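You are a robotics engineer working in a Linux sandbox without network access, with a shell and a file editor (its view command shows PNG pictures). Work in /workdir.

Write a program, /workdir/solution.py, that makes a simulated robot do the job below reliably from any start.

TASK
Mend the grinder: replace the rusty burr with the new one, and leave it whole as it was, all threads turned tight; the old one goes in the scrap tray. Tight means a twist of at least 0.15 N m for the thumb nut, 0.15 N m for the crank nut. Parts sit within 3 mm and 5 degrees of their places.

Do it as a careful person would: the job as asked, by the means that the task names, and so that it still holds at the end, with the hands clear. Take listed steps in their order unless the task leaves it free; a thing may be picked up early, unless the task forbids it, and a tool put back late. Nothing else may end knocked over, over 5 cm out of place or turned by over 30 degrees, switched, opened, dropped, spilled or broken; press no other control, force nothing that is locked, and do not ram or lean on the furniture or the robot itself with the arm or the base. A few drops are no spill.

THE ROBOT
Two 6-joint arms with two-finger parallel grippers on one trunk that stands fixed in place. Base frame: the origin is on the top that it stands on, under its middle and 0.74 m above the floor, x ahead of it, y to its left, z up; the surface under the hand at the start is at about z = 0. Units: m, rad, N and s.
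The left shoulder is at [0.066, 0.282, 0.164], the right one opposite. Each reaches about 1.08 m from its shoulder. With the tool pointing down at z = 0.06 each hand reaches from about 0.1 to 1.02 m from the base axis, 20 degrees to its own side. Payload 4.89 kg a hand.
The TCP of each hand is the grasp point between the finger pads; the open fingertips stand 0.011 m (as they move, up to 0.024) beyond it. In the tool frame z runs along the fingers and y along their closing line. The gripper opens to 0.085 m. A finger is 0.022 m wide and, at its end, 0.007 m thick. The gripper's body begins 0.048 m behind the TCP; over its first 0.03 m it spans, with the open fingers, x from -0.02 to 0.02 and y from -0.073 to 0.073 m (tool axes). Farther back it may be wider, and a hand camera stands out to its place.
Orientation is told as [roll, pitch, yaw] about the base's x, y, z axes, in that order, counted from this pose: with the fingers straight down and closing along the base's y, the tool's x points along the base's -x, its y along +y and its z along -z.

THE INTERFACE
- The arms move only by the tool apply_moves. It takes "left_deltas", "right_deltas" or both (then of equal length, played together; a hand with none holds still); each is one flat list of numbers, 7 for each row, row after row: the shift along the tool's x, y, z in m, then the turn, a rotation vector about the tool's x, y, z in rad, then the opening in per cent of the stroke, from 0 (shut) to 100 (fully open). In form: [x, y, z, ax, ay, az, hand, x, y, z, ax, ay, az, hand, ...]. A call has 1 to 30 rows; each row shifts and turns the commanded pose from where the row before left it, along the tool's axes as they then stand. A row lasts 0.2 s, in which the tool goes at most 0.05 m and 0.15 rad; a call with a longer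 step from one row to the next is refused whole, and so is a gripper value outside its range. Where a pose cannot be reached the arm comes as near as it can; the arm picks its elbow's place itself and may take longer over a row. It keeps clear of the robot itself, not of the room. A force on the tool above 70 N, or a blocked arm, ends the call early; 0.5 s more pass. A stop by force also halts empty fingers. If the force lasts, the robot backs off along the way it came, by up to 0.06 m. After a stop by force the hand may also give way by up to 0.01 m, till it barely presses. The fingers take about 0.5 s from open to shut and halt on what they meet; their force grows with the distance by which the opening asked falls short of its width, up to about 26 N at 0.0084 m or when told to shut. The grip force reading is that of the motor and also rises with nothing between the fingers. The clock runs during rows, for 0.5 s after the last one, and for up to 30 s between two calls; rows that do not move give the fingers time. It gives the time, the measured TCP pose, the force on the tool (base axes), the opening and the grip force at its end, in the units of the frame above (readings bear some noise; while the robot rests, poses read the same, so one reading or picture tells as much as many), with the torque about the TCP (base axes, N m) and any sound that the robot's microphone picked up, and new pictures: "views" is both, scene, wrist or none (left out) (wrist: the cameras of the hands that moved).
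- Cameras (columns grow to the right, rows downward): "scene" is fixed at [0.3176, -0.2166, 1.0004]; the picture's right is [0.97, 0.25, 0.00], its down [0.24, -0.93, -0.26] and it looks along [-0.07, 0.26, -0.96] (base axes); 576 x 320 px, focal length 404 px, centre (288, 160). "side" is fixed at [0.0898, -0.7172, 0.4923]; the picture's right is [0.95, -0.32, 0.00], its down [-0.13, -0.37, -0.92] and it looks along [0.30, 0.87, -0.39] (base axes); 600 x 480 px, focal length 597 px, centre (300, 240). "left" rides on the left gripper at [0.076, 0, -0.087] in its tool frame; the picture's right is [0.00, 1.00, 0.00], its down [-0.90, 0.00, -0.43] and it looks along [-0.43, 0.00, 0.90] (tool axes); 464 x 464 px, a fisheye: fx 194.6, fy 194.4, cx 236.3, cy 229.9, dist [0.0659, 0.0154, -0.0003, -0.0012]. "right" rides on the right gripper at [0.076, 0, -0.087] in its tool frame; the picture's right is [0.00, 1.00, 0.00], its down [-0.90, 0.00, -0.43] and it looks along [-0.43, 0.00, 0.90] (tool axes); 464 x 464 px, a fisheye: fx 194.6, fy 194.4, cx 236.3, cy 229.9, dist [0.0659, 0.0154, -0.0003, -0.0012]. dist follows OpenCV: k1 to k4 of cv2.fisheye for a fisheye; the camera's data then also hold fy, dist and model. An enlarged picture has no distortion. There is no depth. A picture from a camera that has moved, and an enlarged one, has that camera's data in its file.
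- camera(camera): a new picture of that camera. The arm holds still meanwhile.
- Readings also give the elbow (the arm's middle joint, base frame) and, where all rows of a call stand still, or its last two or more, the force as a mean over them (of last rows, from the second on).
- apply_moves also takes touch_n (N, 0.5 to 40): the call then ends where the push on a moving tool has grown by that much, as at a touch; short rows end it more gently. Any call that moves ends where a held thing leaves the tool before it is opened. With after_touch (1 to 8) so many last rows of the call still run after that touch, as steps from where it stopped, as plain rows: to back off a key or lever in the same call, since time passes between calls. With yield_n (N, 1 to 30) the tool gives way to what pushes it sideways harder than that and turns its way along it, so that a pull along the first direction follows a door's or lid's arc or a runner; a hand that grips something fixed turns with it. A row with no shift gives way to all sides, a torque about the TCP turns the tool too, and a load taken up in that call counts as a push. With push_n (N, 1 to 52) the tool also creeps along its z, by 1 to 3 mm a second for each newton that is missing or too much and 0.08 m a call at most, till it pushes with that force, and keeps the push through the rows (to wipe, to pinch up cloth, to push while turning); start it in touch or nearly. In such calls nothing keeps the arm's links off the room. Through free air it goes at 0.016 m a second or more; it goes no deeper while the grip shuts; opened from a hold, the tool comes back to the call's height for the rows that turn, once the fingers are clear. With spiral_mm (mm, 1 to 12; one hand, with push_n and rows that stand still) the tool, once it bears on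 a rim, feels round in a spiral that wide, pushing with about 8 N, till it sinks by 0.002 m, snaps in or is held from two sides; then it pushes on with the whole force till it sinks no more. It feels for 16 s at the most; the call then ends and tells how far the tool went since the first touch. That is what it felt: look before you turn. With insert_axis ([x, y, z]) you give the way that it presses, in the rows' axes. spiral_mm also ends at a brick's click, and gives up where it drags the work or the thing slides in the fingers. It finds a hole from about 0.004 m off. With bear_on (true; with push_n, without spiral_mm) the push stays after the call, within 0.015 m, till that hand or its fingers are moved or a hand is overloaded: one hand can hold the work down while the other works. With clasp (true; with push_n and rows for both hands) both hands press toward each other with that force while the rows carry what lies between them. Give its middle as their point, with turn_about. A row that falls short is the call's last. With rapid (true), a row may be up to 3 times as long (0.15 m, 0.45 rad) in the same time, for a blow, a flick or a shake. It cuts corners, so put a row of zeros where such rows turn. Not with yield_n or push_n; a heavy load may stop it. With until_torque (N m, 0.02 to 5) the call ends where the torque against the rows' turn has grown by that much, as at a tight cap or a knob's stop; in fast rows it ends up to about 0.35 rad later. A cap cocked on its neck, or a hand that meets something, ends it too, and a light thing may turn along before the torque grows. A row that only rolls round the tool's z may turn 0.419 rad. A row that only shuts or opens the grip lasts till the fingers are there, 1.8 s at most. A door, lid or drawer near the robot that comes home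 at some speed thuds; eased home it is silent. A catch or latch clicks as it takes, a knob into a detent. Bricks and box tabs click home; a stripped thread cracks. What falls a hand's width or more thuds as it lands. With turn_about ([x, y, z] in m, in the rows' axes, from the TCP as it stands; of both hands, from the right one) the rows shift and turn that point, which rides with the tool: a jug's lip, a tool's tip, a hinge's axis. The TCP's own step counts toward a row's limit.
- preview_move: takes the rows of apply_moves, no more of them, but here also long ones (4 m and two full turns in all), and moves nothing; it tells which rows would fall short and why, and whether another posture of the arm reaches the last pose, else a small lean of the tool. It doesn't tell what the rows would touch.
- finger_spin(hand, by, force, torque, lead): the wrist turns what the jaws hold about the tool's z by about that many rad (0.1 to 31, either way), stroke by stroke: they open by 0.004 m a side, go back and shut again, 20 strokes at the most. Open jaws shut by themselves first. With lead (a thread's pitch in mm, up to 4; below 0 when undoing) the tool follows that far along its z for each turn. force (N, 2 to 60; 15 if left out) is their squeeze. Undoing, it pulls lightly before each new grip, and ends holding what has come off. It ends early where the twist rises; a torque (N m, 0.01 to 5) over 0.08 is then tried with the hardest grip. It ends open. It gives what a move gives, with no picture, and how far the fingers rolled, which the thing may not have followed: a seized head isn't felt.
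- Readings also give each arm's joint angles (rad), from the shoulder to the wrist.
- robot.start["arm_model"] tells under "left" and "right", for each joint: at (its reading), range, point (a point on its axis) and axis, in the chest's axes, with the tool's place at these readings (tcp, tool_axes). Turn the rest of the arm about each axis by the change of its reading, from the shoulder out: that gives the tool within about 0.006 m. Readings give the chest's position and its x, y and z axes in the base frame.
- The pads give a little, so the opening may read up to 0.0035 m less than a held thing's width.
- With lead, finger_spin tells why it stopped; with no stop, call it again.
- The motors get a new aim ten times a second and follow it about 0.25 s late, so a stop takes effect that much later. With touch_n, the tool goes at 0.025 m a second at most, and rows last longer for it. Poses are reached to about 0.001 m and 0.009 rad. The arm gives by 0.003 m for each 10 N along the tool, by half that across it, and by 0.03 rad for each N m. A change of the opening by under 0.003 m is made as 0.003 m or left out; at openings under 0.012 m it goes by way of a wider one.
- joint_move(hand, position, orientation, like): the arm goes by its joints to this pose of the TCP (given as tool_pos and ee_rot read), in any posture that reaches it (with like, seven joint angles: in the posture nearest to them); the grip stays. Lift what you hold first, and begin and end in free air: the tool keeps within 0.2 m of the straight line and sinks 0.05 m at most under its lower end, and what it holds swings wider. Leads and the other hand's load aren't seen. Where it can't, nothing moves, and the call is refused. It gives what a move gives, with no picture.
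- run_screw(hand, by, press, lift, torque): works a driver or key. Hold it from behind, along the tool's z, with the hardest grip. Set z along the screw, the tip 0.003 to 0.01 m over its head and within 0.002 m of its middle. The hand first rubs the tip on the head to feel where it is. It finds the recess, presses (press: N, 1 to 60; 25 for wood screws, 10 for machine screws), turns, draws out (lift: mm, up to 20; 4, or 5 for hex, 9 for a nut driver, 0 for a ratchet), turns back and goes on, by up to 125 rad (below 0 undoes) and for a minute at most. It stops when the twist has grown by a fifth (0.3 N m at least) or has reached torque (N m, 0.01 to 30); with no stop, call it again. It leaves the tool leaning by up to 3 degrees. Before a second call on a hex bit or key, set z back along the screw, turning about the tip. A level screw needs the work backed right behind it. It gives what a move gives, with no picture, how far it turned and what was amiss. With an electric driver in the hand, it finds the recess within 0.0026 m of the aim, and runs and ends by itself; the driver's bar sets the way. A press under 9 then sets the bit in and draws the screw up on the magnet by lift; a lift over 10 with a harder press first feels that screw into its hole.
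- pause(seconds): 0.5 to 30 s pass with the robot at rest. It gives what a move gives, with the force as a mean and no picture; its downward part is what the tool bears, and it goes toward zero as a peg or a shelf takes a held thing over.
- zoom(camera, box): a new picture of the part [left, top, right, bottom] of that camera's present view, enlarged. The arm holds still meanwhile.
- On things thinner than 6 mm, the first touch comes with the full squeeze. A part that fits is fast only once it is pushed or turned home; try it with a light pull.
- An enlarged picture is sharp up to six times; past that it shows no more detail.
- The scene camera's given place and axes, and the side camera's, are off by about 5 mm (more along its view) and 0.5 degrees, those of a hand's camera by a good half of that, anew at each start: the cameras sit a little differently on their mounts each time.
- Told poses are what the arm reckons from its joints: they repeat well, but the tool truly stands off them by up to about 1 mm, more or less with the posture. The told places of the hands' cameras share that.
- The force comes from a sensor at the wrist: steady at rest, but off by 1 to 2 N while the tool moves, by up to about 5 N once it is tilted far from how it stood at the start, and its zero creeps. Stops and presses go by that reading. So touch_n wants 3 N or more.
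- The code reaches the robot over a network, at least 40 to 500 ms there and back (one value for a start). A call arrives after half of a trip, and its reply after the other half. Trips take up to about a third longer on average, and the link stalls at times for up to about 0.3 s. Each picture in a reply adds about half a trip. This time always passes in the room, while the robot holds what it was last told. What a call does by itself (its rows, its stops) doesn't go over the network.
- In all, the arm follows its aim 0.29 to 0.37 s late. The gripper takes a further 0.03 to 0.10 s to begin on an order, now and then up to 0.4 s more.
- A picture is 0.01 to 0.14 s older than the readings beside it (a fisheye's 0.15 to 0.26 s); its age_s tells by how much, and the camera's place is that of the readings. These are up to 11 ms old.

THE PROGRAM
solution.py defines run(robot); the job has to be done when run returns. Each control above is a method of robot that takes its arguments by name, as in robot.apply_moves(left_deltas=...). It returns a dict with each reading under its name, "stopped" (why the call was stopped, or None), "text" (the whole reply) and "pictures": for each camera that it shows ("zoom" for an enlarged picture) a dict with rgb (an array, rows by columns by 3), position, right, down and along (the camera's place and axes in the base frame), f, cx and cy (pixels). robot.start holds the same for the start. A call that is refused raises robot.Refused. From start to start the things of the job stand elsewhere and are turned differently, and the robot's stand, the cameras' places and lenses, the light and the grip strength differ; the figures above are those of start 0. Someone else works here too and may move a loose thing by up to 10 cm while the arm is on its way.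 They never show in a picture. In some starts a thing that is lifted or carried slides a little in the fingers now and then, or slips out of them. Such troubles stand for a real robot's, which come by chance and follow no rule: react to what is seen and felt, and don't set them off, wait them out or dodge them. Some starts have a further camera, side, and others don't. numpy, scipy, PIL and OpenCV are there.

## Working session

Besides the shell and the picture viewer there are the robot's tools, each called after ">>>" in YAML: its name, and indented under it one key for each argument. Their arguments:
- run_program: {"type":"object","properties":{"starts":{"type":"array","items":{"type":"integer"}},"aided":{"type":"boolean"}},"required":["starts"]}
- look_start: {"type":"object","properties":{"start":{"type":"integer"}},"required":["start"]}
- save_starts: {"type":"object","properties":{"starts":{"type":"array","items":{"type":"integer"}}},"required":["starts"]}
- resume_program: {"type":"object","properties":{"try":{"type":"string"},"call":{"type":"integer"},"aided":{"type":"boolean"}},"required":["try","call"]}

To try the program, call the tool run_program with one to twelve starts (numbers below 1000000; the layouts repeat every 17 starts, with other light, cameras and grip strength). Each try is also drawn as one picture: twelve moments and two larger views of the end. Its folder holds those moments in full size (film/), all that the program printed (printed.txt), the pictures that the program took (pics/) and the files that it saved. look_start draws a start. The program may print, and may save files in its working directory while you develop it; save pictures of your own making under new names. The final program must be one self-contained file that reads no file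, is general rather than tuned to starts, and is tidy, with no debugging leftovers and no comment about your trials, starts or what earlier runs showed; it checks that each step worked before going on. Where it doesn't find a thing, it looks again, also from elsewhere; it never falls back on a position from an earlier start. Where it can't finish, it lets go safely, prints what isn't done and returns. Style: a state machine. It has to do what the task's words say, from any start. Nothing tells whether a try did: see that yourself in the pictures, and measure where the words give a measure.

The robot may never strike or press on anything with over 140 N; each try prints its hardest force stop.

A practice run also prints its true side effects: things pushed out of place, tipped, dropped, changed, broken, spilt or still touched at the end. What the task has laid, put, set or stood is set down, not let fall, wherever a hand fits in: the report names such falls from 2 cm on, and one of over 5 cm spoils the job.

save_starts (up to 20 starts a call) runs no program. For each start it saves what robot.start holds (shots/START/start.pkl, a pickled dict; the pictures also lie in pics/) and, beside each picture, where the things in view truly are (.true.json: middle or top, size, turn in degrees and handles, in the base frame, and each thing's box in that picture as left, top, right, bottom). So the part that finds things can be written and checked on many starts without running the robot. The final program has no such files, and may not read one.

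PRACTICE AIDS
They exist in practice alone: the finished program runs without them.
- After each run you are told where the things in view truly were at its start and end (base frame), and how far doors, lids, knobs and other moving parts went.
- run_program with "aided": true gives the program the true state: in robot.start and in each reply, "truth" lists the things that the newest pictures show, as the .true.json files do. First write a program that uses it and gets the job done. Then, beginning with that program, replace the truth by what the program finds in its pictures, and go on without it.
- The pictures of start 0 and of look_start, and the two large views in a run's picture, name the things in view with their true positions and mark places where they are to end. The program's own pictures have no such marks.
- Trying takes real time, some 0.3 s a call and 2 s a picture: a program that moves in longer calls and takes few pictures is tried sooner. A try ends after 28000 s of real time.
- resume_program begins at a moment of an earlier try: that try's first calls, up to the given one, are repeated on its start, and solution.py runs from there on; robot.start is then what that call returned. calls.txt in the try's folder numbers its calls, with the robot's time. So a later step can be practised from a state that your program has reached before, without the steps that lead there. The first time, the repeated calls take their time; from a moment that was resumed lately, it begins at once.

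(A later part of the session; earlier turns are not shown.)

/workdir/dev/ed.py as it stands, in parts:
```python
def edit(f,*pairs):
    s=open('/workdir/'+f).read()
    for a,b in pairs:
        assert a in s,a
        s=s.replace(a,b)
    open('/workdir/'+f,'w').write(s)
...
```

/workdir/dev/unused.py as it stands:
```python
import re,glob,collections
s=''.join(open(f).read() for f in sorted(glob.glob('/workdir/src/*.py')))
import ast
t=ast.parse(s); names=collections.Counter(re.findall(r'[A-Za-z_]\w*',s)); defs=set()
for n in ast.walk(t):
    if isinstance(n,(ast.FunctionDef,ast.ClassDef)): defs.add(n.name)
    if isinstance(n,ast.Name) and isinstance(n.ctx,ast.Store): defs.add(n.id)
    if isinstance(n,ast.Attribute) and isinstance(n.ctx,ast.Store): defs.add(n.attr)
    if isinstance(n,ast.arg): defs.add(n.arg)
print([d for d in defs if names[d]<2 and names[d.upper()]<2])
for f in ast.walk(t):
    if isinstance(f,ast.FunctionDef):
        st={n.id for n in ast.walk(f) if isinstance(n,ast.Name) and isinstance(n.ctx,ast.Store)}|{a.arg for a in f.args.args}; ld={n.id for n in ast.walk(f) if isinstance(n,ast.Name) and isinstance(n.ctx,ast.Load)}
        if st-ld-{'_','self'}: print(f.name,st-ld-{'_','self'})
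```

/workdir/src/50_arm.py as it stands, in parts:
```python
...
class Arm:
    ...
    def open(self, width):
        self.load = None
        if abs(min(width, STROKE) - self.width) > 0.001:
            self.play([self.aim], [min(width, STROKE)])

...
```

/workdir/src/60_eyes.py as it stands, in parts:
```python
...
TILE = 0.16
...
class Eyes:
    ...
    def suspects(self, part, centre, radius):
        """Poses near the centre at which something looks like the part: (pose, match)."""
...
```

```bash
cd /workdir; wc -l src/*.py; cat src/60_eyes.py
```

```text
   153 src/10_head.py
   241 src/20_vision.py
    74 src/25_solids.py
   143 src/30_parts.py
   182 src/40_shape.py
   309 src/50_arm.py
   108 src/55_sight.py
   265 src/60_eyes.py
   123 src/63_grasps.py
   505 src/65_hands.py
   384 src/70_job.py
  2487 total


# ---------------------------------------------------------------- looking

LOOKOUTS = [{'right': tool_pose((0.38, -0.12, 0.38), 0), 'left': tool_pose((0.38, 0.18, 0.38), 0)},
            {'right': tool_pose((0.32, -0.26, 0.38), -0.5), 'left': tool_pose((0.32, 0.3, 0.38), 0.5)},
            {'right': tool_pose((0.46, 0.0, 0.42), 0.4), 'left': tool_pose((0.46, 0.08, 0.42), -0.4)}]
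CALIBRATION_VIEWS = [(2.1, (0.05, 0.03, 0.05)), (2.1, (0, 0, 0.05)), (0, (0, 0, 0.05)), (0, (0, 0, 0.1)),
                     (0, (0.076, 0, 0.06)), (-2.1, (0, 0, 0.05)), (-2.1, (0.05, -0.03, 0.05))]
SURE = 0.5
TILE = 0.16
TILES = [vec(x, y, 0) for x in np.arange(0.08, 0.6, TILE) for y in np.arange(-0.36, 0.7, TILE)]


class Eyes:
    """Finds and measures things with the hand cameras, and keeps the scene up to date."""

    def __init__(self, scene, arms):
        self.scene, self.poses, self.arms = scene, scene.poses, arms
        self.lookouts = itertools.cycle(LOOKOUTS)

    @staticmethod
    def accept(name, pose, match, least):
        if match < least:
            raise Trouble(f'the {name} is not seen where it should be')
        return pose

    def look(self, point, height, size, arm=None):
        """An enlarged picture from above, by that arm if it has room, else by the nearer one: (arm, view)."""
        first = arm or self.arms[int(point[1] < -0.05)]
        try:
            return first, first.look_down(point, height, size)
        except NoRoom:
            return first.other, first.other.look_down(point, height, size)

    # the large things

    def outline(self, thing):
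        """A large thing's edges as seen from above; for the box, with what is mounted on it."""
        if thing is not BOX:
            return thing.shape
        seated = {part for part in self.scene.mounted - {SPINDLE} if part not in self.poses or self.scene.seated(part)}
        edges = [BOX.shape, ring(0.0215, BOX_TOP, 20)]
        if HOPPER in seated:
            from_above = HOPPER.shape.seen_from(vec(0.001, 0, 0.3))
            edges[1] = from_above.only(slice(None, None, 3)).placed(Pose.upright(UP * BOX_TOP))
        for nut_, x in zip(THUMB_NUTS, (STUD_RADIUS, -STUD_RADIUS)):
            edges.append(ring(0.012, THUMB_NUT_TOP, 16, x=x) if nut_ in seated else ring(0.003, STUD_TOP, 16, -1, x))
        return joined(edges)

    @staticmethod
    def showing(thing, view, arm):
        """The tray and the board show best by their colour."""
        return view.coloured(RED if thing is TRAY else GREY, arm.table_tone) if thing in (TRAY, BOARD) else view

    def best_in(self, thing, view):
        """Where a large thing most likely is, in a view of the whole table: (pose, score)."""
        outline = self.outline(thing)
        yaws, cell = (turns(TURN, 120), 0.006) if thing is LEAFLET else (turns(math.pi, 36), 0.0035)
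        places = search(outline, view, vec(0.38, 0, 0), 0.5, yaws, cell, count=4, layer=0.002)
        if thing is BOX:
            places = [(pose, (score + refine(outline, [view], pose, FIRM, (4, 3, 2.5, 2))[1]) / 2.3)
                      for pose, score in places]
        return best_of(places)

    def scan(self, things):
        """Find large things anywhere on the table, each time from the next lookout."""
        found = {}
        for lookout in itertools.islice(self.lookouts, len(LOOKOUTS)):
            views = []
            for arm in self.arms[::-1]:
                arm.travel(lookout[arm.side])
                views.append((arm.picture(), arm))
                arm.table_tone = views[-1][0].table_tone()
            for thing in set(things) - set(found):
                pose, score = best_of(self.best_in(thing, self.showing(thing, view, arm)) for view, arm in views)
                if score > 0.44:
                    found[thing] = pose
            if len(found) == len(things):
                return found
        raise Trouble('not in sight: ' + ', '.join(thing.name for thing in things if thing not in found))

    def survey(self):
        self.poses.clear()
        self.poses.update(self.scan([BOX, TRAY, BOARD, LEAFLET]))
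        self.poses[SPINDLE] = self.poses[BOX].shifted(UP * SPINDLE_TOP)
        for part in self.scene.mounted - {SPINDLE}:
            self.poses[part] = self.scene.seat(part)

    def locate(self, thing, arm=None):
        """Measure the box, the tray or the board; if it has been moved, look for it."""
        def measure(guess):
            outline = self.outline(thing)
            looker, view = self.look(at_height(guess.p, outline.points[0, 2]), 0.29, 0.115, arm)
            return fit(outline, self.showing(thing, view, looker), guess, 0.02, around(0, 0.15, 11), cell=0.001)

        fits = [measure(self.poses[thing])]
        if fits[0][1] < 0.48:
            fits.append(measure(nearest_twin(self.scan([thing])[thing], self.poses[thing], math.pi)))
        pose = self.accept(thing.name, *best_of(fits), 0.33)
        pose = Pose.upright(at_height(pose.p, 0), pose.yaw)
        if thing is BOX:
            self.scene.move_box(pose)
        self.poses[thing] = pose

    # the spindle and what is on it

    def locate_crank(self, arm):
        """The way that the mounted crank points."""
        self.locate(BOX, arm)
        hub = self.scene.seat(CRANK).p
        arm, view = self.look(at_height(hub, BOX_TOP), 0.29, 0.13, arm)
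        pose, _ = search(CRANK_ARM, view.coloured(RED, arm.table_tone), hub, 0.001, turns(TURN, 180), 0.001)[0]
        pose, match = refine(CRANK_ARM, [view], Pose.upright(hub, pose.yaw), (0, 0.0005, 0.001, 0, 0.02, 0.05))
        self.point_crank(self.accept(CRANK.name, pose, match, 0.3).yaw)

    def point_crank(self, yaw):
        """Note how the mounted crank points; without its nut it droops."""
        self.poses[SPINDLE] = Pose.upright(self.poses[SPINDLE].p, yaw)
        droop = CRANK_DROOP * (self.scene.turns[CRANK_NUT] < THREAD_TURNS / 2)
        self.poses[CRANK] = self.scene.seat(CRANK) @ Pose(np.zeros(3), rotation(vec(0, droop, 0)))

    def locate_spindle(self, arm):
        """The place of the bare spindle, and the turn of its square."""
        self.locate(BOX, arm)
        guess = self.poses[SPINDLE]
        _, view = self.look(guess.p, 0.15, 0.02, arm)
        pose, match = fit(SPINDLE.shape, view, guess, 0.008, around(0, math.pi / 4, 19), cell=0.0003)
        self.accept(SPINDLE.name, pose, match, 0.45)
        self.poses[SPINDLE] = Pose.upright(at_height(pose.p, SPINDLE_TOP), pose.yaw)

    def locate_screw(self, arm, nut_):
        """The seat of a nut, from the tip of its screw."""
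        seat = self.scene.seat(nut_)
        tip = Pose.upright(at_height(seat.p, STUD_TOP if nut_ in THUMB_NUTS else SPINDLE_TOP))
        tip, match = fit(SCREW_TIP, arm.look_down(tip.p, 0.15, 0.02), tip, 0.005, cell=0.0003)
        return Pose(at_height(self.accept(f'screw of the {nut_.name}', tip, match, 0.3).p, seat.p[2]), seat.R)

    def calibrate(self, arm):
        """Measure how a hand camera sits, by looking at the crank nut from all round."""
        nut_pose = Pose.upright(self.poses[CRANK_NUT].p)
        neutral, sightings = arm.neutral_yaw(nut_pose.p), []
        for turn, offset in CALIBRATION_VIEWS:
            arm.travel(tool_pose(nut_pose.spun(neutral + turn).apply(offset), neutral + turn))
            view = arm.picture(nut_pose.p, 0.025)
            ray = unit(nut_pose.p - view.pose.p)
            seen, match = best_of(fit(CRANK_NUT.shape, view, nut_pose.shifted(depth * ray), 0.015,
                                      freedom=(0.003, 0.003, 0.004, 0, 0, 0), count=1) for depth in around(0, 0.012, 5))
            if match > 0.45:
                sightings.append((view.told, view.pose.inverse().apply(seen.p)))
        if len(sightings) < 5:
            raise Trouble(f'the {arm.side} camera does not see the crank nut well')
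        correction, nut_top, error = solve_mounting(sightings, nut_pose.p)
        if error > 0.006:
            raise Trouble(f'the views of the {arm.side} camera do not agree')
        arm.correction = correction
        self.poses[CRANK_NUT] = Pose.upright(nut_top)

    # the parts

    def sight(self, arm, part, freedom=None):
        """Measure a part again from where the hand stands."""
        guess = self.poses[part]
        freedom = freedom or (LOOSE if part is CRANK else FLAT if guess.tilt < 0.02 else FIRM)
        view = arm.picture(guess.apply(part.shape.points), 0.012)
        yaws = around(0, 0.16, 9) if part.period else (0,)
        pose, match = best_of([refine(part.shape, [view], guess, freedom, WIDE_WINDOWS),
                               fit(part.shape, view, guess, 0.01, yaws, freedom)])
        self.accept(part.name, pose, match, 0.4)
        self.poses[part] = nearest_twin(grounded(part, pose, view), guess, part.period)

    def measure_load(self, arm):
        """See how the load sits in the fingers, where it may have slid or swung."""
        part, guess = arm.load, arm.pose @ arm.hold
        view = arm.picture(guess.apply(part.shape.points), 0.008)
        starts = [guess.shifted(arm.pose.R @ vec(x, 0, 0) + UP * z)
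                  for x in around(0, 0.003, 3) for z in (0.003, 0, -0.003, -0.007)]
        pose, match = max((refine(part.shape, [view], start, LOOSE, WIDE_WINDOWS) for start in starts),
                          key=lambda found: found[1] - 12 * math.dist(found[0].p, guess.p))
        self.poses[part] = nearest_twin(self.accept(f'held {part.name}', pose, match, 0.35), guess, part.period)
        arm.hold = arm.pose.inverse() @ self.poses[part]

    def possible(self, part, pose, slack=0.0):
        """Whether a part could lie there: not sunk into anything, and not just some of another part that is known."""
        middle = pose.apply(part.middle)
        dot, core = np.append(middle, 0)[None], pose.apply(part.core) + np.outer(around(0, 0.003, 3), UP)
        others = [thing for thing in self.poses if isinstance(thing, Part) and thing is not part]
        floor = BOX_TOP if self.scene.over(BOX, middle, -0.008) else 0.0
        propped = self.scene.room(placed(part.spheres, pose), [part]) < 0.008
        return (floor - 0.003 - slack < part.foot(pose) and (propped or part.foot(pose) < 0.003 + slack)
                and min(gap(dot, FIXTURES), gap_to_chairs(dot), self.scene.room(dot, set(self.poses) - {LEAFLET})) > 0
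                and (part is HOPPER or not any(other.fills(self.poses[other], core) for other in others))
                and sum(map(self.scene.in_tray_wall, pose.apply(part.spheres[:, :3]))) < 0.4 * len(part.spheres)
                and all(math.dist(middle, self.poses[other].apply(other.middle)) > 0.012 for other in others
                        if not {part, other} & {CRANK, HOPPER}))

    def inspect(self, part, guess):
        """Look closely from two places for a part that lies anyhow near the guess: (pose, how sure)."""
        middle, size = guess.apply(part.middle), part.size + 0.016
        try:
            arm, view = self.look(middle, 0.15 + part.size, size)
            aside = [arm.aim.shifted(0.07 * heading(bearing(view.pose.p - middle) + turn) + UP * z)
                     for z in (0, 0.05) for turn in (math.pi, 2.3, -2.3, 1.57, -1.57, 0.8, -0.8, 0)]
            arm.travel(choose(aside, arm.room_to_pass, 'second place to look from'))
        except NoRoom:
            return guess, 0.0
        views = view, arm.picture(middle, size)
        pose, _ = resolve(part, views, guess, self.scene.floor(middle), partial(self.possible, part))
        sureness = np.mean([likeness(part, view, pose) for view in views])
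        if part is CRANK and self.scene.over(TRAY, pose.apply(part.middle), 0.012):
            sureness -= 0.12    # the tray's rim is as red and as straight as the crank
        return grounded(part, pose, view), sureness * self.possible(part, pose, 0.07 * part.size)

    def confirm(self, part, guess, expected=True):
        """Whether the part is near the guess, where it is then noted. Less proof is needed of what is expected."""
        pose, sureness = self.inspect(part, guess)
        as_expected = expected and math.dist(pose.p, guess.p) < 0.005 and pose.axis @ guess.axis > 0.97
        if sureness < (0.32 if as_expected else SURE):
            return False
        self.poses[part] = nearest_twin(pose, guess, part.period)
        return True

    def ways_to_lie(self, part, centre, radius):
        """On which levels, and how, a part may lie near the centre: (height, attitudes)."""
        attitudes = part.rests + tipped((25, 0)) * (part not in (CRANK, HOPPER))
        ways = [(0.0, attitudes)] + [(BOARD_TOP, attitudes)] * self.scene.over(BOARD, centre, radius)
        if self.scene.over(BOX, centre, radius):
            ways += [(BOX_TOP, attitudes)] + [(BURR_TOP, attitudes)] * (part in NUTS)
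            if part is CRANK and HOPPER in self.scene.mounted:
                leaning = tipped(*itertools.product(range(0, 360, 90), (-60, 60)))
                ways += [(HOPPER_RIM, attitudes), (BOX_TOP + 0.005, leaning)]
        return ways

    def suspects(self, part, centre, radius):
        """Poses near the centre at which something looks like the part: (pose, match)."""
        try:
            _, view = self.look(centre, 0.32 + 0.06 * (part is HOPPER), radius + 0.7 * part.size + 0.008)
        except NoRoom:
            return []
        poses = [refine(part.shape, [view], pose, (0.002, 0.002, 0.002, 0.08, 0.08, 0.08))[0]
                 for level, attitudes in self.ways_to_lie(part, centre, radius)
                 for pose, _ in spot(part, view, attitudes, at_height(centre, level), radius, 6)]
        fits = [(pose, likeness(part, view, pose)) for pose in poses]
        return [(pose, match) for pose, match in fits if match > 0.43 - part.size and self.possible(part, pose, 0.004)]

    def hunt(self, part, last):
        """Search the table for a part, outward from its last pose; true if it is found.

        The more of the table has been seen, the less proof is asked of the best find.
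        """
        near = at_height(last.apply(part.middle), 0)
        tiles = sorted(TILES, key=lambda tile: flat_distance(tile, near))
        tried, best, sureness = [], None, 0.0
        for batch, enough in (([near], 0.44), (tiles[:4], 0.42), (tiles[4:12], 0.4), (tiles[12:], 0.35)):
            suspects = [suspect for tile in batch for suspect in self.suspects(part, tile, 0.6 * TILE)]
            limit = len(tried) + 1 + min(len(batch), 4)
            for pose, _ in sorted(suspects, key=lambda pair: -pair[1]):
                middle = pose.apply(part.middle)
                if sureness < SURE and len(tried) < limit and all(math.dist(middle, place) > 0.01 for place in tried):
                    tried.append(middle)
                    best, sureness = best_of([(best, sureness), self.inspect(part, pose)])
            if sureness >= enough:
                self.poses[part] = nearest_twin(best, last, part.period)
                return True
        return False
```

```bash
cd /workdir; python3 - <<'E'
exec(open('dev/ed.py').read())
edit('src/60_eyes.py',
("""        tried, best, sureness = [], None, 0.0
""","""        suspects, tried, best, sureness = [], [], None, 0.0
"""),
("""            suspects = [suspect for tile in batch for suspect in self.suspects(part, tile, 0.6 * TILE)]
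            limit = len(tried) + 1 + min(len(batch), 4)
""","""            suspects += [suspect for tile in batch for suspect in self.suspects(part, tile, 0.6 * TILE)]
            limit = len(tried) + 3 + min(len(batch), 3)
"""))
E
ls runs | tail -4; cat dev/x_res318.py; cut -c1-170 runs/040*/log.txt | head -150
```

```text
038_start321
038_start322
039_start318
040_start318
_C={'right': ([0.00031885219945124995, 0.004105175176571246, -0.0006244287708441858], [[0.9999980054408993, -0.00014423736262778747, 0.0019920616974551464], [0.00013489379754562657, 0.999988994021844, 0.004689737609274223], [-0.001992716208251797, -0.00468945953854808, 0.999987018941421]]), 'left': ([0.003184704831182488, 0.0039771155812697336, -0.000912775740717653], [[0.9999908799829413, 0.0019035738202137337, 0.0038231345324744514], [-0.0019165484802472592, 0.9999924073995498, 0.0033929316491357817], [-0.0038166468090804094, -0.003400227928219258, 0.9999869357432479]])}

def run(robot):
    pics={h:robot.camera(camera=h)['pictures'][h] for h in ('left','right')}; robot.start=dict(robot.start,**robot.pause(seconds=.5)); robot.start['pictures']=pics
    job=_S['job']=Job(robot); s=job.scene; P=job.poses
    try:
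        for a in job.arms: a.correction=Pose(*map(np.array,_C[a.side]))
        job.left.open(.04); job.left.rise(.1)
        s.mounted.difference_update({CRANK,CRANK_NUT,*THUMB_NUTS}); job.eyes.survey()
        nut_,other=sorted(THUMB_NUTS,key=lambda n:s.seat(n).p[0]); s.mounted.add(other); P[other]=s.seat(other); s.turns[nut_]=s.turns[CRANK_NUT]=0.0
        P[CRANK_NUT]=Pose.upright(vec(.351,.2,.014)); P[CRANK]=CRANK.lying(rotation(UP*math.radians(-106))@CRANK.rests[0],vec(.379,.099,0)); P[NEW_BURR]=NEW_BURR.lying(np.eye(3),vec(.381,.359,.01))
        job.crank_turn=math.radians(-118)-P[BOX].yaw; P[nut_]=s.seat(nut_).shifted(UP*.05); job.part=nut_; job.state=State.RECOVER
        while job.state not in (State.DONE,State.UNDO_THUMB_NUT) and len(job.troubles)<4: job.step()
        _print('recovered',job.state,_S['calls'])
        for part in (CRANK_NUT,CRANK):
            job.part=part; job.eyes.confirm(part,P[part]); log('drag',job.shift(job.hands.drag),job.lost[part].apply(part.middle)); job.state=State.PLAN; job.step(); job.step()
    except Exception as e:
        log(traceback.format_exc()); _print('FAIL', job.state, repr(e)[:200], 'calls', _S['calls'])
[10 632s] scan spares board [0.349 0.357] 100; box [0.208 0.13 ] 150; scrap tray [ 0.334 -0.091] 75; leaflet [0.53  0.132] -6;
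[10 632s] ===== 0 RECOVER first thumb nut
[15 644s] box m=0.76 [209.2 130.4   0.3] yaw 152.0 tilt 0.0 d=[0.7 0.9 0.3] | T [0.209, 0.131, 0.053] -73.0 0
[15 644s] ===== 1 SEARCH first thumb nut
[21 653s] resolve first thumb nut m=0.40 [137.1 170.2  95.9] yaw 13.0 tilt 6.0  | T [0.114, 0.124, 0.01] -117.0 39
[24 659s] suspects [0.1375 0.1705] ['[0.124 0.102 0.012] 0.57', '[0.116 0.171 0.012] 0.56', '[0.114 0.123 0.009] 0.53']
[31 679s] resolve first thumb nut m=0.32 [124.9 106.1  38.4] yaw 90.9 tilt 120.3  | T [0.114, 0.124, 0.01] -117.0 39
[37 688s] resolve first thumb nut m=0.33 [126.2 180.1  24.2] yaw 2.9 tilt 171.7  | T [0.114, 0.124, 0.01] -117.0 39
[40 696s] suspects [0.08 0.12] ['[0.136 0.123 0.013] 0.57', '[0.124 0.109 0.012] 0.56', '[0.133 0.106 0.012] 0.55']
[43 706s] suspects [0.24 0.12] ['[0.236 0.101 0.1  ] 0.51', '[0.276 0.096 0.127] 0.49', '[0.275 0.098 0.13 ] 0.46']
[46 716s] suspects [0.08 0.28] ['[0.137 0.185 0.009] 0.49', '[0.126 0.19  0.012] 0.49', '[0.126 0.185 0.009] 0.47']
[49 721s] suspects [0.24 0.28] ['[0.244 0.235 0.099] 0.50', '[0.245 0.235 0.098] 0.47', '[0.238 0.213 0.017] 0.46']
[55 738s] resolve first thumb nut m=0.33 [125.  111.8  12.2] yaw -40.2 tilt 89.5  | T [0.114, 0.124, 0.01] -117.0 39
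[61 747s] resolve first thumb nut m=0.37 [124.2 106.3  51.8] yaw 109.6 tilt 113.0  | T [0.114, 0.124, 0.01] -117.0 39
[67 758s] resolve first thumb nut m=0.33 [230.8 109.4 107. ] yaw -14.6 tilt 17.1  | T [0.282, 0.092, 0.101] -73.0 0
[73 770s] resolve first thumb nut m=0.33 [250.7 218.7   7. ] yaw 0.3 tilt 173.3  | T [0.282, 0.092, 0.101] -73.0 0
[79 780s] resolve first thumb nut m=0.77 [281.5  91.9 101.1] yaw -0.0 tilt 0.4  | T [0.282, 0.092, 0.101] -73.0 0
[82 786s] suspects [ 0.08 -0.04] []
[85 795s] suspects [ 0.24 -0.04] []
[88 805s] suspects [0.4  0.12] []
[91 812s] suspects [0.08 0.44] []
[94 819s] suspects [0.4  0.28] ['[0.351 0.202 0.02 ] 0.49']
[97 827s] suspects [0.24 0.44] []
[100 838s] suspects [ 0.4  -0.04] ['[ 0.318 -0.014  0.012] 0.42']
[105 854s] suspects [ 0.08 -0.2 ] []
[112 869s] resolve first thumb nut m=0.53 [351.6 199.5   8.9] yaw -0.4 tilt 3.1  | T [0.282, 0.092, 0.101] -73.0 0
[118 879s] resolve first thumb nut m=0.37 [305.5 -26.1  12.4] yaw 159.9 tilt 89.3  | T [0.282, 0.092, 0.101] -73.0 0
[121 889s] suspects [0.4  0.44] []
[126 906s] suspects [ 0.24 -0.2 ] []
[130 918s] suspects [0.56 0.12] []
[133 928s] suspects [0.08 0.6 ] []
[136 937s] suspects [0.56 0.28] []
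[139 944s] suspects [0.24 0.6 ] []
[143 955s] suspects [ 0.4 -0.2] []
[147 968s] suspects [ 0.56 -0.04] ['[ 0.595 -0.005  0.012] 0.43']
[150 976s] suspects [0.56 0.44] []
[153 982s] suspects [0.4 0.6] []
[157 994s] suspects [ 0.08 -0.36] []
[160 1000s] suspects [ 0.24 -0.36] []
[163 1007s] suspects [ 0.56 -0.2 ] []
[166 1013s] suspects [ 0.4  -0.36] []
[170 1023s] suspects [0.56 0.6 ] []
[174 1034s] suspects [ 0.56 -0.36] []
[181 1052s] resolve first thumb nut m=0.32 [580.2  -5.1  46.9] yaw 93.8 tilt 82.6  | T [0.282, 0.092, 0.101] -73.0 0
[187 1064s] resolve crank nut m=0.70 [351.2 199.7   7.3] yaw 0.8 tilt 1.4 d=[ 0.2 -0.5  0.3] | T [0.351, 0.2, 0.007] 17.0 0
[191 1081s]    STOP/SOUND stopped in row 26 (left hand): the force on the tool changed by as muc []
[195 1092s] drag True [0.3936 0.2262 0.0072]
[195 1092s] ===== 2 SEARCH crank nut
[201 1098s] resolve crank nut m=0.74 [393.6 226.2   6.7] yaw 0.2 tilt 0.4  | T [0.394, 0.226, 0.007] 17.0 0
[207 1108s] resolve crank m=0.85 [378.8  98.8  20.6] yaw -105.9 tilt 2.4 d=[-0.1 -0.3 -0.8] | T [0.379, 0.099, 0.02] -106.0 3
[207 1108s]    cpu 31
[210 1148s]    STOP/SOUND stopped in row 19 (left hand): the force on the tool changed by as muc []
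[214 1159s] drag True [0.4276 0.0876 0.0213]
[214 1159s] ===== 3 SEARCH crank
[220 1166s] resolve crank m=0.65 [417.4  88.2  13.1] yaw -114.2 tilt 88.4  | T [0.416, 0.09, 0.012] -114.0 91
```

```bash
cd /workdir; awk 'length>120' src/*.py; python3 dev/unused.py; cat src/70_job.py
```

```text
        arm, run = choose(((arm, run) for run in runs for arm in self.arms), room, f'way to slide the {part.name}', 0.008)
['__add__', '__matmul__']
seen_from {'eye'}
edges {'eye'}


# ---------------------------------------------------------------- the job

class State(Enum):
    SURVEY = auto()
    CALIBRATE = auto()
    FIND_NEW_BURR = auto()
    PLAN = auto()
    UNDO_CRANK_NUT = auto()
    UNDO_THUMB_NUT = auto()
    LIFT_OFF = auto()
    SCRAP_OLD_BURR = auto()
    PUT_ON = auto()
    FIT_THUMB_NUT = auto()
    START_CRANK_NUT = auto()
    FIT_CRANK_NUT = auto()
    FINAL_CHECK = auto()
    RECOVER = auto()
    SEARCH = auto()
    STAND_UP = auto()
    MAKE_ROOM = auto()
    GIVE_UP = auto()
    DONE = auto()


TAKING_OFF = {CRANK_NUT: State.UNDO_CRANK_NUT, CRANK: State.LIFT_OFF, THUMB_NUTS[0]: State.UNDO_THUMB_NUT,
              THUMB_NUTS[1]: State.UNDO_THUMB_NUT, HOPPER: State.LIFT_OFF, NEW_BURR: State.LIFT_OFF}
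PUTTING_ON = {NEW_BURR: State.PUT_ON, HOPPER: State.PUT_ON, THUMB_NUTS[0]: State.FIT_THUMB_NUT,
              THUMB_NUTS[1]: State.FIT_THUMB_NUT, CRANK: State.PUT_ON, CRANK_NUT: State.FIT_CRANK_NUT}
HELD_DOWN_BY = {CRANK: {CRANK_NUT}, HOPPER: {CRANK, *NUTS}, **dict.fromkeys(BURRS, {HOPPER, CRANK, *NUTS})}
MOST_TROUBLES, MOST_TROUBLES_A_PART, MOST_REGRASPS = 36, 10, 20


class Job:
    """The state machine. Each state's method does its step, checks it and returns the next state."""

    def __init__(self, robot):
        self.link, self.scene = Link(robot), Scene()
        self.poses, self.mounted, self.fallen = self.scene.poses, self.scene.mounted, self.scene.fallen
        self.arms = self.left, self.right = [Arm(self.link, self.scene, side) for side in ('left', 'right')]
        self.left.other, self.right.other = self.right, self.left
        self.eyes = Eyes(self.scene, self.arms)
        self.hands = Hands(self.scene, self.arms, self.eyes)
        self.state, self.part = State.SURVEY, None
        self.crank_turn = None      # how the crank pointed at first, from the box's bar
        self.lost = {}              # parts to look for, with their last known poses
        self.askew = set()          # mounted parts that have to come off again
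        self.out_of_reach = set()   # parts that cannot be got at while the hopper is on
        self.tight = set()
        self.troubles = []
        self.regrasps = 0

    def run(self):
        while self.state is not State.DONE:
            self.step()

    def step(self):
        try:
            self.state = getattr(self, self.state.name.lower())()
        except Trouble as trouble:
            print(f'{self.state.name}: {trouble}')
            self.troubles.append(self.part)
            spent = len(self.troubles) >= MOST_TROUBLES or self.troubles.count(self.part) >= MOST_TROUBLES_A_PART
            self.state = State.GIVE_UP if spent else State.RECOVER

    # getting to know the table

    def survey(self):
        self.eyes.survey()
        self.eyes.locate_crank(self.left)
        return State.CALIBRATE

    def calibrate(self):
        for arm in (self.right, self.left):
            self.eyes.calibrate(arm)
        self.eyes.locate_crank(self.left)
        return State.FIND_NEW_BURR

    def find_new_burr(self):
        self.eyes.locate(BOARD)
        if not self.eyes.hunt(NEW_BURR, self.poses[BOARD]):
            raise Trouble('the new burr is nowhere to be seen')
        self.take_stock(NEW_BURR)
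        self.crank_turn = self.poses[CRANK].yaw - self.poses[BOX].yaw
        return State.PLAN

    def plan(self):
        """Choose the next step, and the part that it is for, from how things stand."""
        if HOPPER not in self.mounted:
            self.out_of_reach.clear()
        must_go = self.askew | ({OLD_BURR} & self.mounted) | ({HOPPER} if self.out_of_reach else set())
        must_go = must_go.union(*(HELD_DOWN_BY.get(part, ()) for part in must_go)) & self.mounted
        steps = [(State.SEARCH, part) for part in reversed(self.lost) if part not in self.out_of_reach]
        steps += [(State.STAND_UP, part) for part in self.fallen - self.out_of_reach]
        steps += [(state, part) for part, state in TAKING_OFF.items() if part in must_go]
        steps += [(State.SCRAP_OLD_BURR, OLD_BURR)] * (not self.scrapped())
        steps += [(state, part) for part, state in PUTTING_ON.items() if not self.fitted(part)]
        state, self.part = steps[0] if steps else (State.FINAL_CHECK, None)
        return state

    def scrapped(self):
        pose = self.poses.get(OLD_BURR)
        return (pose is not None and OLD_BURR.foot(pose) < TRAY_FLOOR + 0.008
                and self.scene.over(TRAY, pose.apply(OLD_BURR.middle), -0.012))

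    def fitted(self, part):
        return part in self.mounted and part not in self.askew and (part in self.tight or part not in NUTS)

    # taking apart

    def undo_crank_nut(self):
        self.eyes.locate_crank(self.left)
        self.tight.discard(CRANK_NUT)
        self.secure_crank()
        self.hands.unscrew(self.left, CRANK_NUT)
        self.eyes.point_crank(self.poses[CRANK].yaw)
        self.hands.free_knob()
        return self.put_aside(self.left)

    def undo_thumb_nut(self):
        arm, _ = self.hands.plan(self.part, self.poses[self.part], [])
        self.eyes.locate(BOX, arm)
        self.tight.discard(self.part)
        self.hands.unscrew(arm, self.part)
        return self.put_aside(arm)

    def lift_off(self):
        return self.put_aside(self.take_from_spindle([]))

    def scrap_old_burr(self):
        self.eyes.locate(TRAY)
        places = self.hands.destinations(OLD_BURR)
        arm = self.take_from_spindle(places) if OLD_BURR in self.mounted else self.fetch(*self.prepare())
        places.sort(key=lambda place: arm.effort(arm.carrying_to(place)))
        room = partial(self.hands.work_room, arm, OLD_BURR, arm.hold.inverse())
        self.hands.set_down(arm, choose(places, room, 'way to the tray'))
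        return State.PLAN

    def take_from_spindle(self, destinations):
        part = self.part
        arm, _ = self.hands.plan(part, self.poses[part], destinations)
        if part in BURRS:
            self.eyes.locate_spindle(arm)
            seat = self.scene.seat(part)
            self.poses[part] = Pose(at_height(seat.p, self.poses[part].p[2]), seat.R)
        else:
            self.eyes.locate(BOX, arm)
        arm, grasp = self.hands.plan(part, self.poses[part], destinations)
        self.hands.pick(arm, part, grasp, part.width, look=part not in BURRS)
        return arm

    def put_aside(self, arm):
        self.askew.discard(self.part)
        self.hands.park(arm)
        return State.PLAN

    def secure_crank(self):
        """Have the right hand hold the knob, after swinging the crank round to it if need be."""
        for _ in range(10):
            if self.hands.knob_in_reach():
                return self.hands.hold_knob()
            self.hands.swing_crank(self.hands.knob_yaw())
        raise Trouble('the crank points where its knob cannot be held')

    # putting together

    def prepare(self):
        """The arm and grasp for a loose part; one that cannot be gripped where it lies is moved first."""
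        part = self.part
        if part in BURRS and not self.eyes.confirm(part, self.poses[part]):
            raise Trouble(f'the {part.name} is not where it was')
        try:
            return self.hands.plan(part, self.poses[part], self.hands.destinations(part))
        except NoRoom:
            self.fallen.add(part)
            raise

    def fetch(self, arm, grasp):
        self.hands.pick(arm, self.part, grasp, self.part.width)
        return arm

    def put_on(self):
        """The new burr, the hopper or the crank goes down over the spindle."""
        part = self.part
        self.eyes.locate_spindle(self.left)
        arm, grasp = self.prepare()
        if arm is self.right:
            self.eyes.locate_spindle(arm)
        seat = max(self.hands.destinations(part), key=lambda seat: self.hands.work_room(arm, part, grasp, seat))
        self.hands.insert(self.fetch(arm, grasp), seat, self.scene.entry(part))
        if part is CRANK:
            turn = wrap(self.hands.knob_yaw() - seat.yaw)
            if abs(turn) > 0.15:
                arm.follow([arm.carrying_to(self.poses[CRANK].spun(turn * share)) for share in np.linspace(0.1, 1, 10)])
            self.eyes.point_crank(self.poses[CRANK].yaw)
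        return self.check_seat(arm)

    def fit_thumb_nut(self):
        self.eyes.locate(BOX)
        arm = self.bring_nut()
        self.hands.run_down(arm, self.part)
        self.hands.tighten(arm, self.part)
        return self.check_seat(arm)

    def start_crank_nut(self):
        self.eyes.locate_crank(self.left)
        if self.hands.knob_in_reach():
            self.hands.let_go(self.bring_nut(), CRANK_NUT)
        else:
            self.askew.add(CRANK)
        return State.PLAN

    def fit_crank_nut(self):
        if CRANK_NUT not in self.mounted:
            return State.START_CRANK_NUT
        self.eyes.locate_crank(self.left)
        self.secure_crank()
        arm = self.bring_nut()
        self.hands.run_down(arm, CRANK_NUT)
        self.hands.centre_crank(arm)
        self.hands.tighten(arm, CRANK_NUT)
        state = self.check_seat(arm)
        self.hands.free_knob()
        return state

    def bring_nut(self):
        """End with the fingers round the nut on its screw, ready for a stroke; returns the arm."""
        nut_ = self.part
        if nut_ in self.mounted:
            arm, _ = self.hands.plan(nut_, self.poses[nut_], [])
            self.hands.approach_nut(arm, nut_, self.hands.sector(arm, nut_)[1] / 2)
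        else:
            arm, grasp = self.prepare()
            seat = self.eyes.locate_screw(arm, nut_)
            self.hands.start_nut(self.fetch(arm, grasp), seat)
        return arm

    def check_seat(self, arm):
        part = self.part
        if part in NUTS:
            self.tight.add(part)
        self.hands.let_go(arm, part)
        if not self.scene.seated(part):
            raise Trouble(f'the {part.name} does not seem to be home')
        return State.PLAN

    def final_check(self):
        """Turn the crank back to where it pointed, see that all is in place, and take the hands away."""
        self.eyes.locate_crank(self.left)
        for _ in range(3):
            if abs(wrap(self.poses[BOX].yaw + self.crank_turn - self.poses[CRANK].yaw)) > 0.06:
                self.hands.swing_crank(self.poses[BOX].yaw + self.crank_turn)
        self.eyes.locate(TRAY)
        self.part = OLD_BURR
        if not (self.eyes.confirm(OLD_BURR, self.poses[OLD_BURR]) and self.scrapped()):
            raise Trouble('the rusty burr is not seen in the tray')
        for arm in self.arms:
            arm.travel(arm.station)
        print('The grinder is mended.')
        return State.DONE

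    # when something has gone wrong

    def come_away(self):
        for arm in self.arms:
            self.hands.come_away(arm)
            arm.station = HOMES[arm.side]

    def recover(self):
        """Get clear, set down what is still held, and else look for the part that was being worked on."""
        self.come_away()
        if self.crank_turn is None:
            return State.SURVEY
        holder = next((arm for arm in self.arms if arm.load), None)
        if holder:
            self.hands.park(holder)
        elif self.part in self.poses:
            self.lost[self.part] = self.poses[self.part]
            if self.part not in self.mounted:
                del self.poses[self.part]
        self.eyes.locate(BOX)
        if holder:
            self.take_stock(self.part)
        return State.PLAN

    def search(self):
        part = self.part
        last, seat = self.poses.get(part, self.lost[part]), self.scene.seat(part)
        guesses = [last] if part.foot(last) < 0.03 or part in self.mounted else []
        if flat_distance(last.p, seat.p) < 0.14 and part not in self.mounted and self.seat_in_view(part):
            guesses.append(nearest_twin(seat, last, part.period))
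        if any(self.eyes.confirm(part, guess, guess is last) for guess in guesses) or self.eyes.hunt(part, last):
            del self.lost[part]
            self.take_stock(part)
        elif HOPPER in self.mounted and part in NUTS:
            self.mounted.discard(part)
            self.poses.pop(part, None)
            self.out_of_reach.add(part)
        else:
            raise Trouble(f'the {part.name} is nowhere to be seen')
        return State.PLAN

    def seat_in_view(self, part):
        return part not in BURRS or not self.mounted & {HOPPER, *BURRS}

    def take_stock(self, part):
        """Note what has to be done about a part, from the pose that it was last seen in."""
        pose = self.poses[part]
        middle = pose.apply(part.middle)
        self.askew.discard(part)
        if self.scene.hangs(part, pose):
            self.mounted.add(part)
            self.fallen.discard(part)
            if part in NUTS and part not in self.tight:
                to_go = (pose.p[2] - self.scene.seat(part).p[2]) / PITCH
                self.scene.turns[part] = np.clip(THREAD_TURNS - to_go, 0, THREAD_TURNS)
            if not self.scene.seated(part) or self.troubles.count(part) >= 3:
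                self.askew.add(part)
        else:
            self.mounted.discard(part)
            self.tight.discard(part)
            ground = BOARD_TOP if self.scene.over(BOARD, middle, 0.01) else 0.0
            lies_badly = pose.tilt > 0.55 or part.foot(pose) > ground + 0.004 or self.scene.over(TRAY, middle)
            if lies_badly and not (part is OLD_BURR and self.scrapped()):
                self.fallen.add(part)

    def stand_up(self):
        self.regrasps += 1
        if self.regrasps > MOST_REGRASPS:
            return State.GIVE_UP
        return State.PLAN if self.shift(self.hands.stand_up) else State.MAKE_ROOM

    def make_room(self):
        """For a part that cannot be gripped: move a neighbour away, or slide it clear, or take the hopper off."""
        stuck, pose = self.part, self.poses[self.part]
        on_table = bool(stuck.foot(pose) < 0.03)
        for self.part in self.scene.neighbours(stuck) * (on_table or HOPPER not in self.mounted):
            if self.shift(self.hands.stand_up):
                self.lost[stuck] = pose
                return State.PLAN
        self.part = stuck
        if on_table and (self.shift(self.hands.push) or self.shift(self.hands.drag)):
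            return State.PLAN
        if HOPPER not in self.mounted or not self.scene.over(BOX, pose.p, BERTH):
            raise Trouble(f'there is no way to take up the {stuck.name}')
        self.out_of_reach.add(stuck)
        self.lost[stuck] = pose
        return State.PLAN

    def shift(self, move):
        """Move the part in that way, after which it has to be looked at again; false if there is no room for that."""
        try:
            move(self.part)
        except NoRoom:
            if any(arm.load for arm in self.arms):
                raise
            return False
        self.fallen.discard(self.part)
        self.lost[self.part] = self.poses.pop(self.part)
        return True

    def give_up(self):
        """Set down what is held, take the hands away and say what is left to do."""
        try:
            self.come_away()
            for arm in self.arms:
                if arm.load:
                    self.hands.park(arm)
            for arm in self.arms:
                arm.travel(arm.station)
        except Trouble as trouble:
            print(f'GIVE_UP: {trouble}')
            for arm in self.arms:
                if arm.load:
                    self.hands.lay_down(arm)
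        left = ['the rusty burr is not in the scrap tray'] * (not self.scrapped())
        left += [f'the {part.name} is not fitted' for part in PUTTING_ON if not self.fitted(part)]
        print('Not done: ' + '; '.join(left or ['the final check']))
        return State.DONE


def run(robot):
    Job(robot).run()
```

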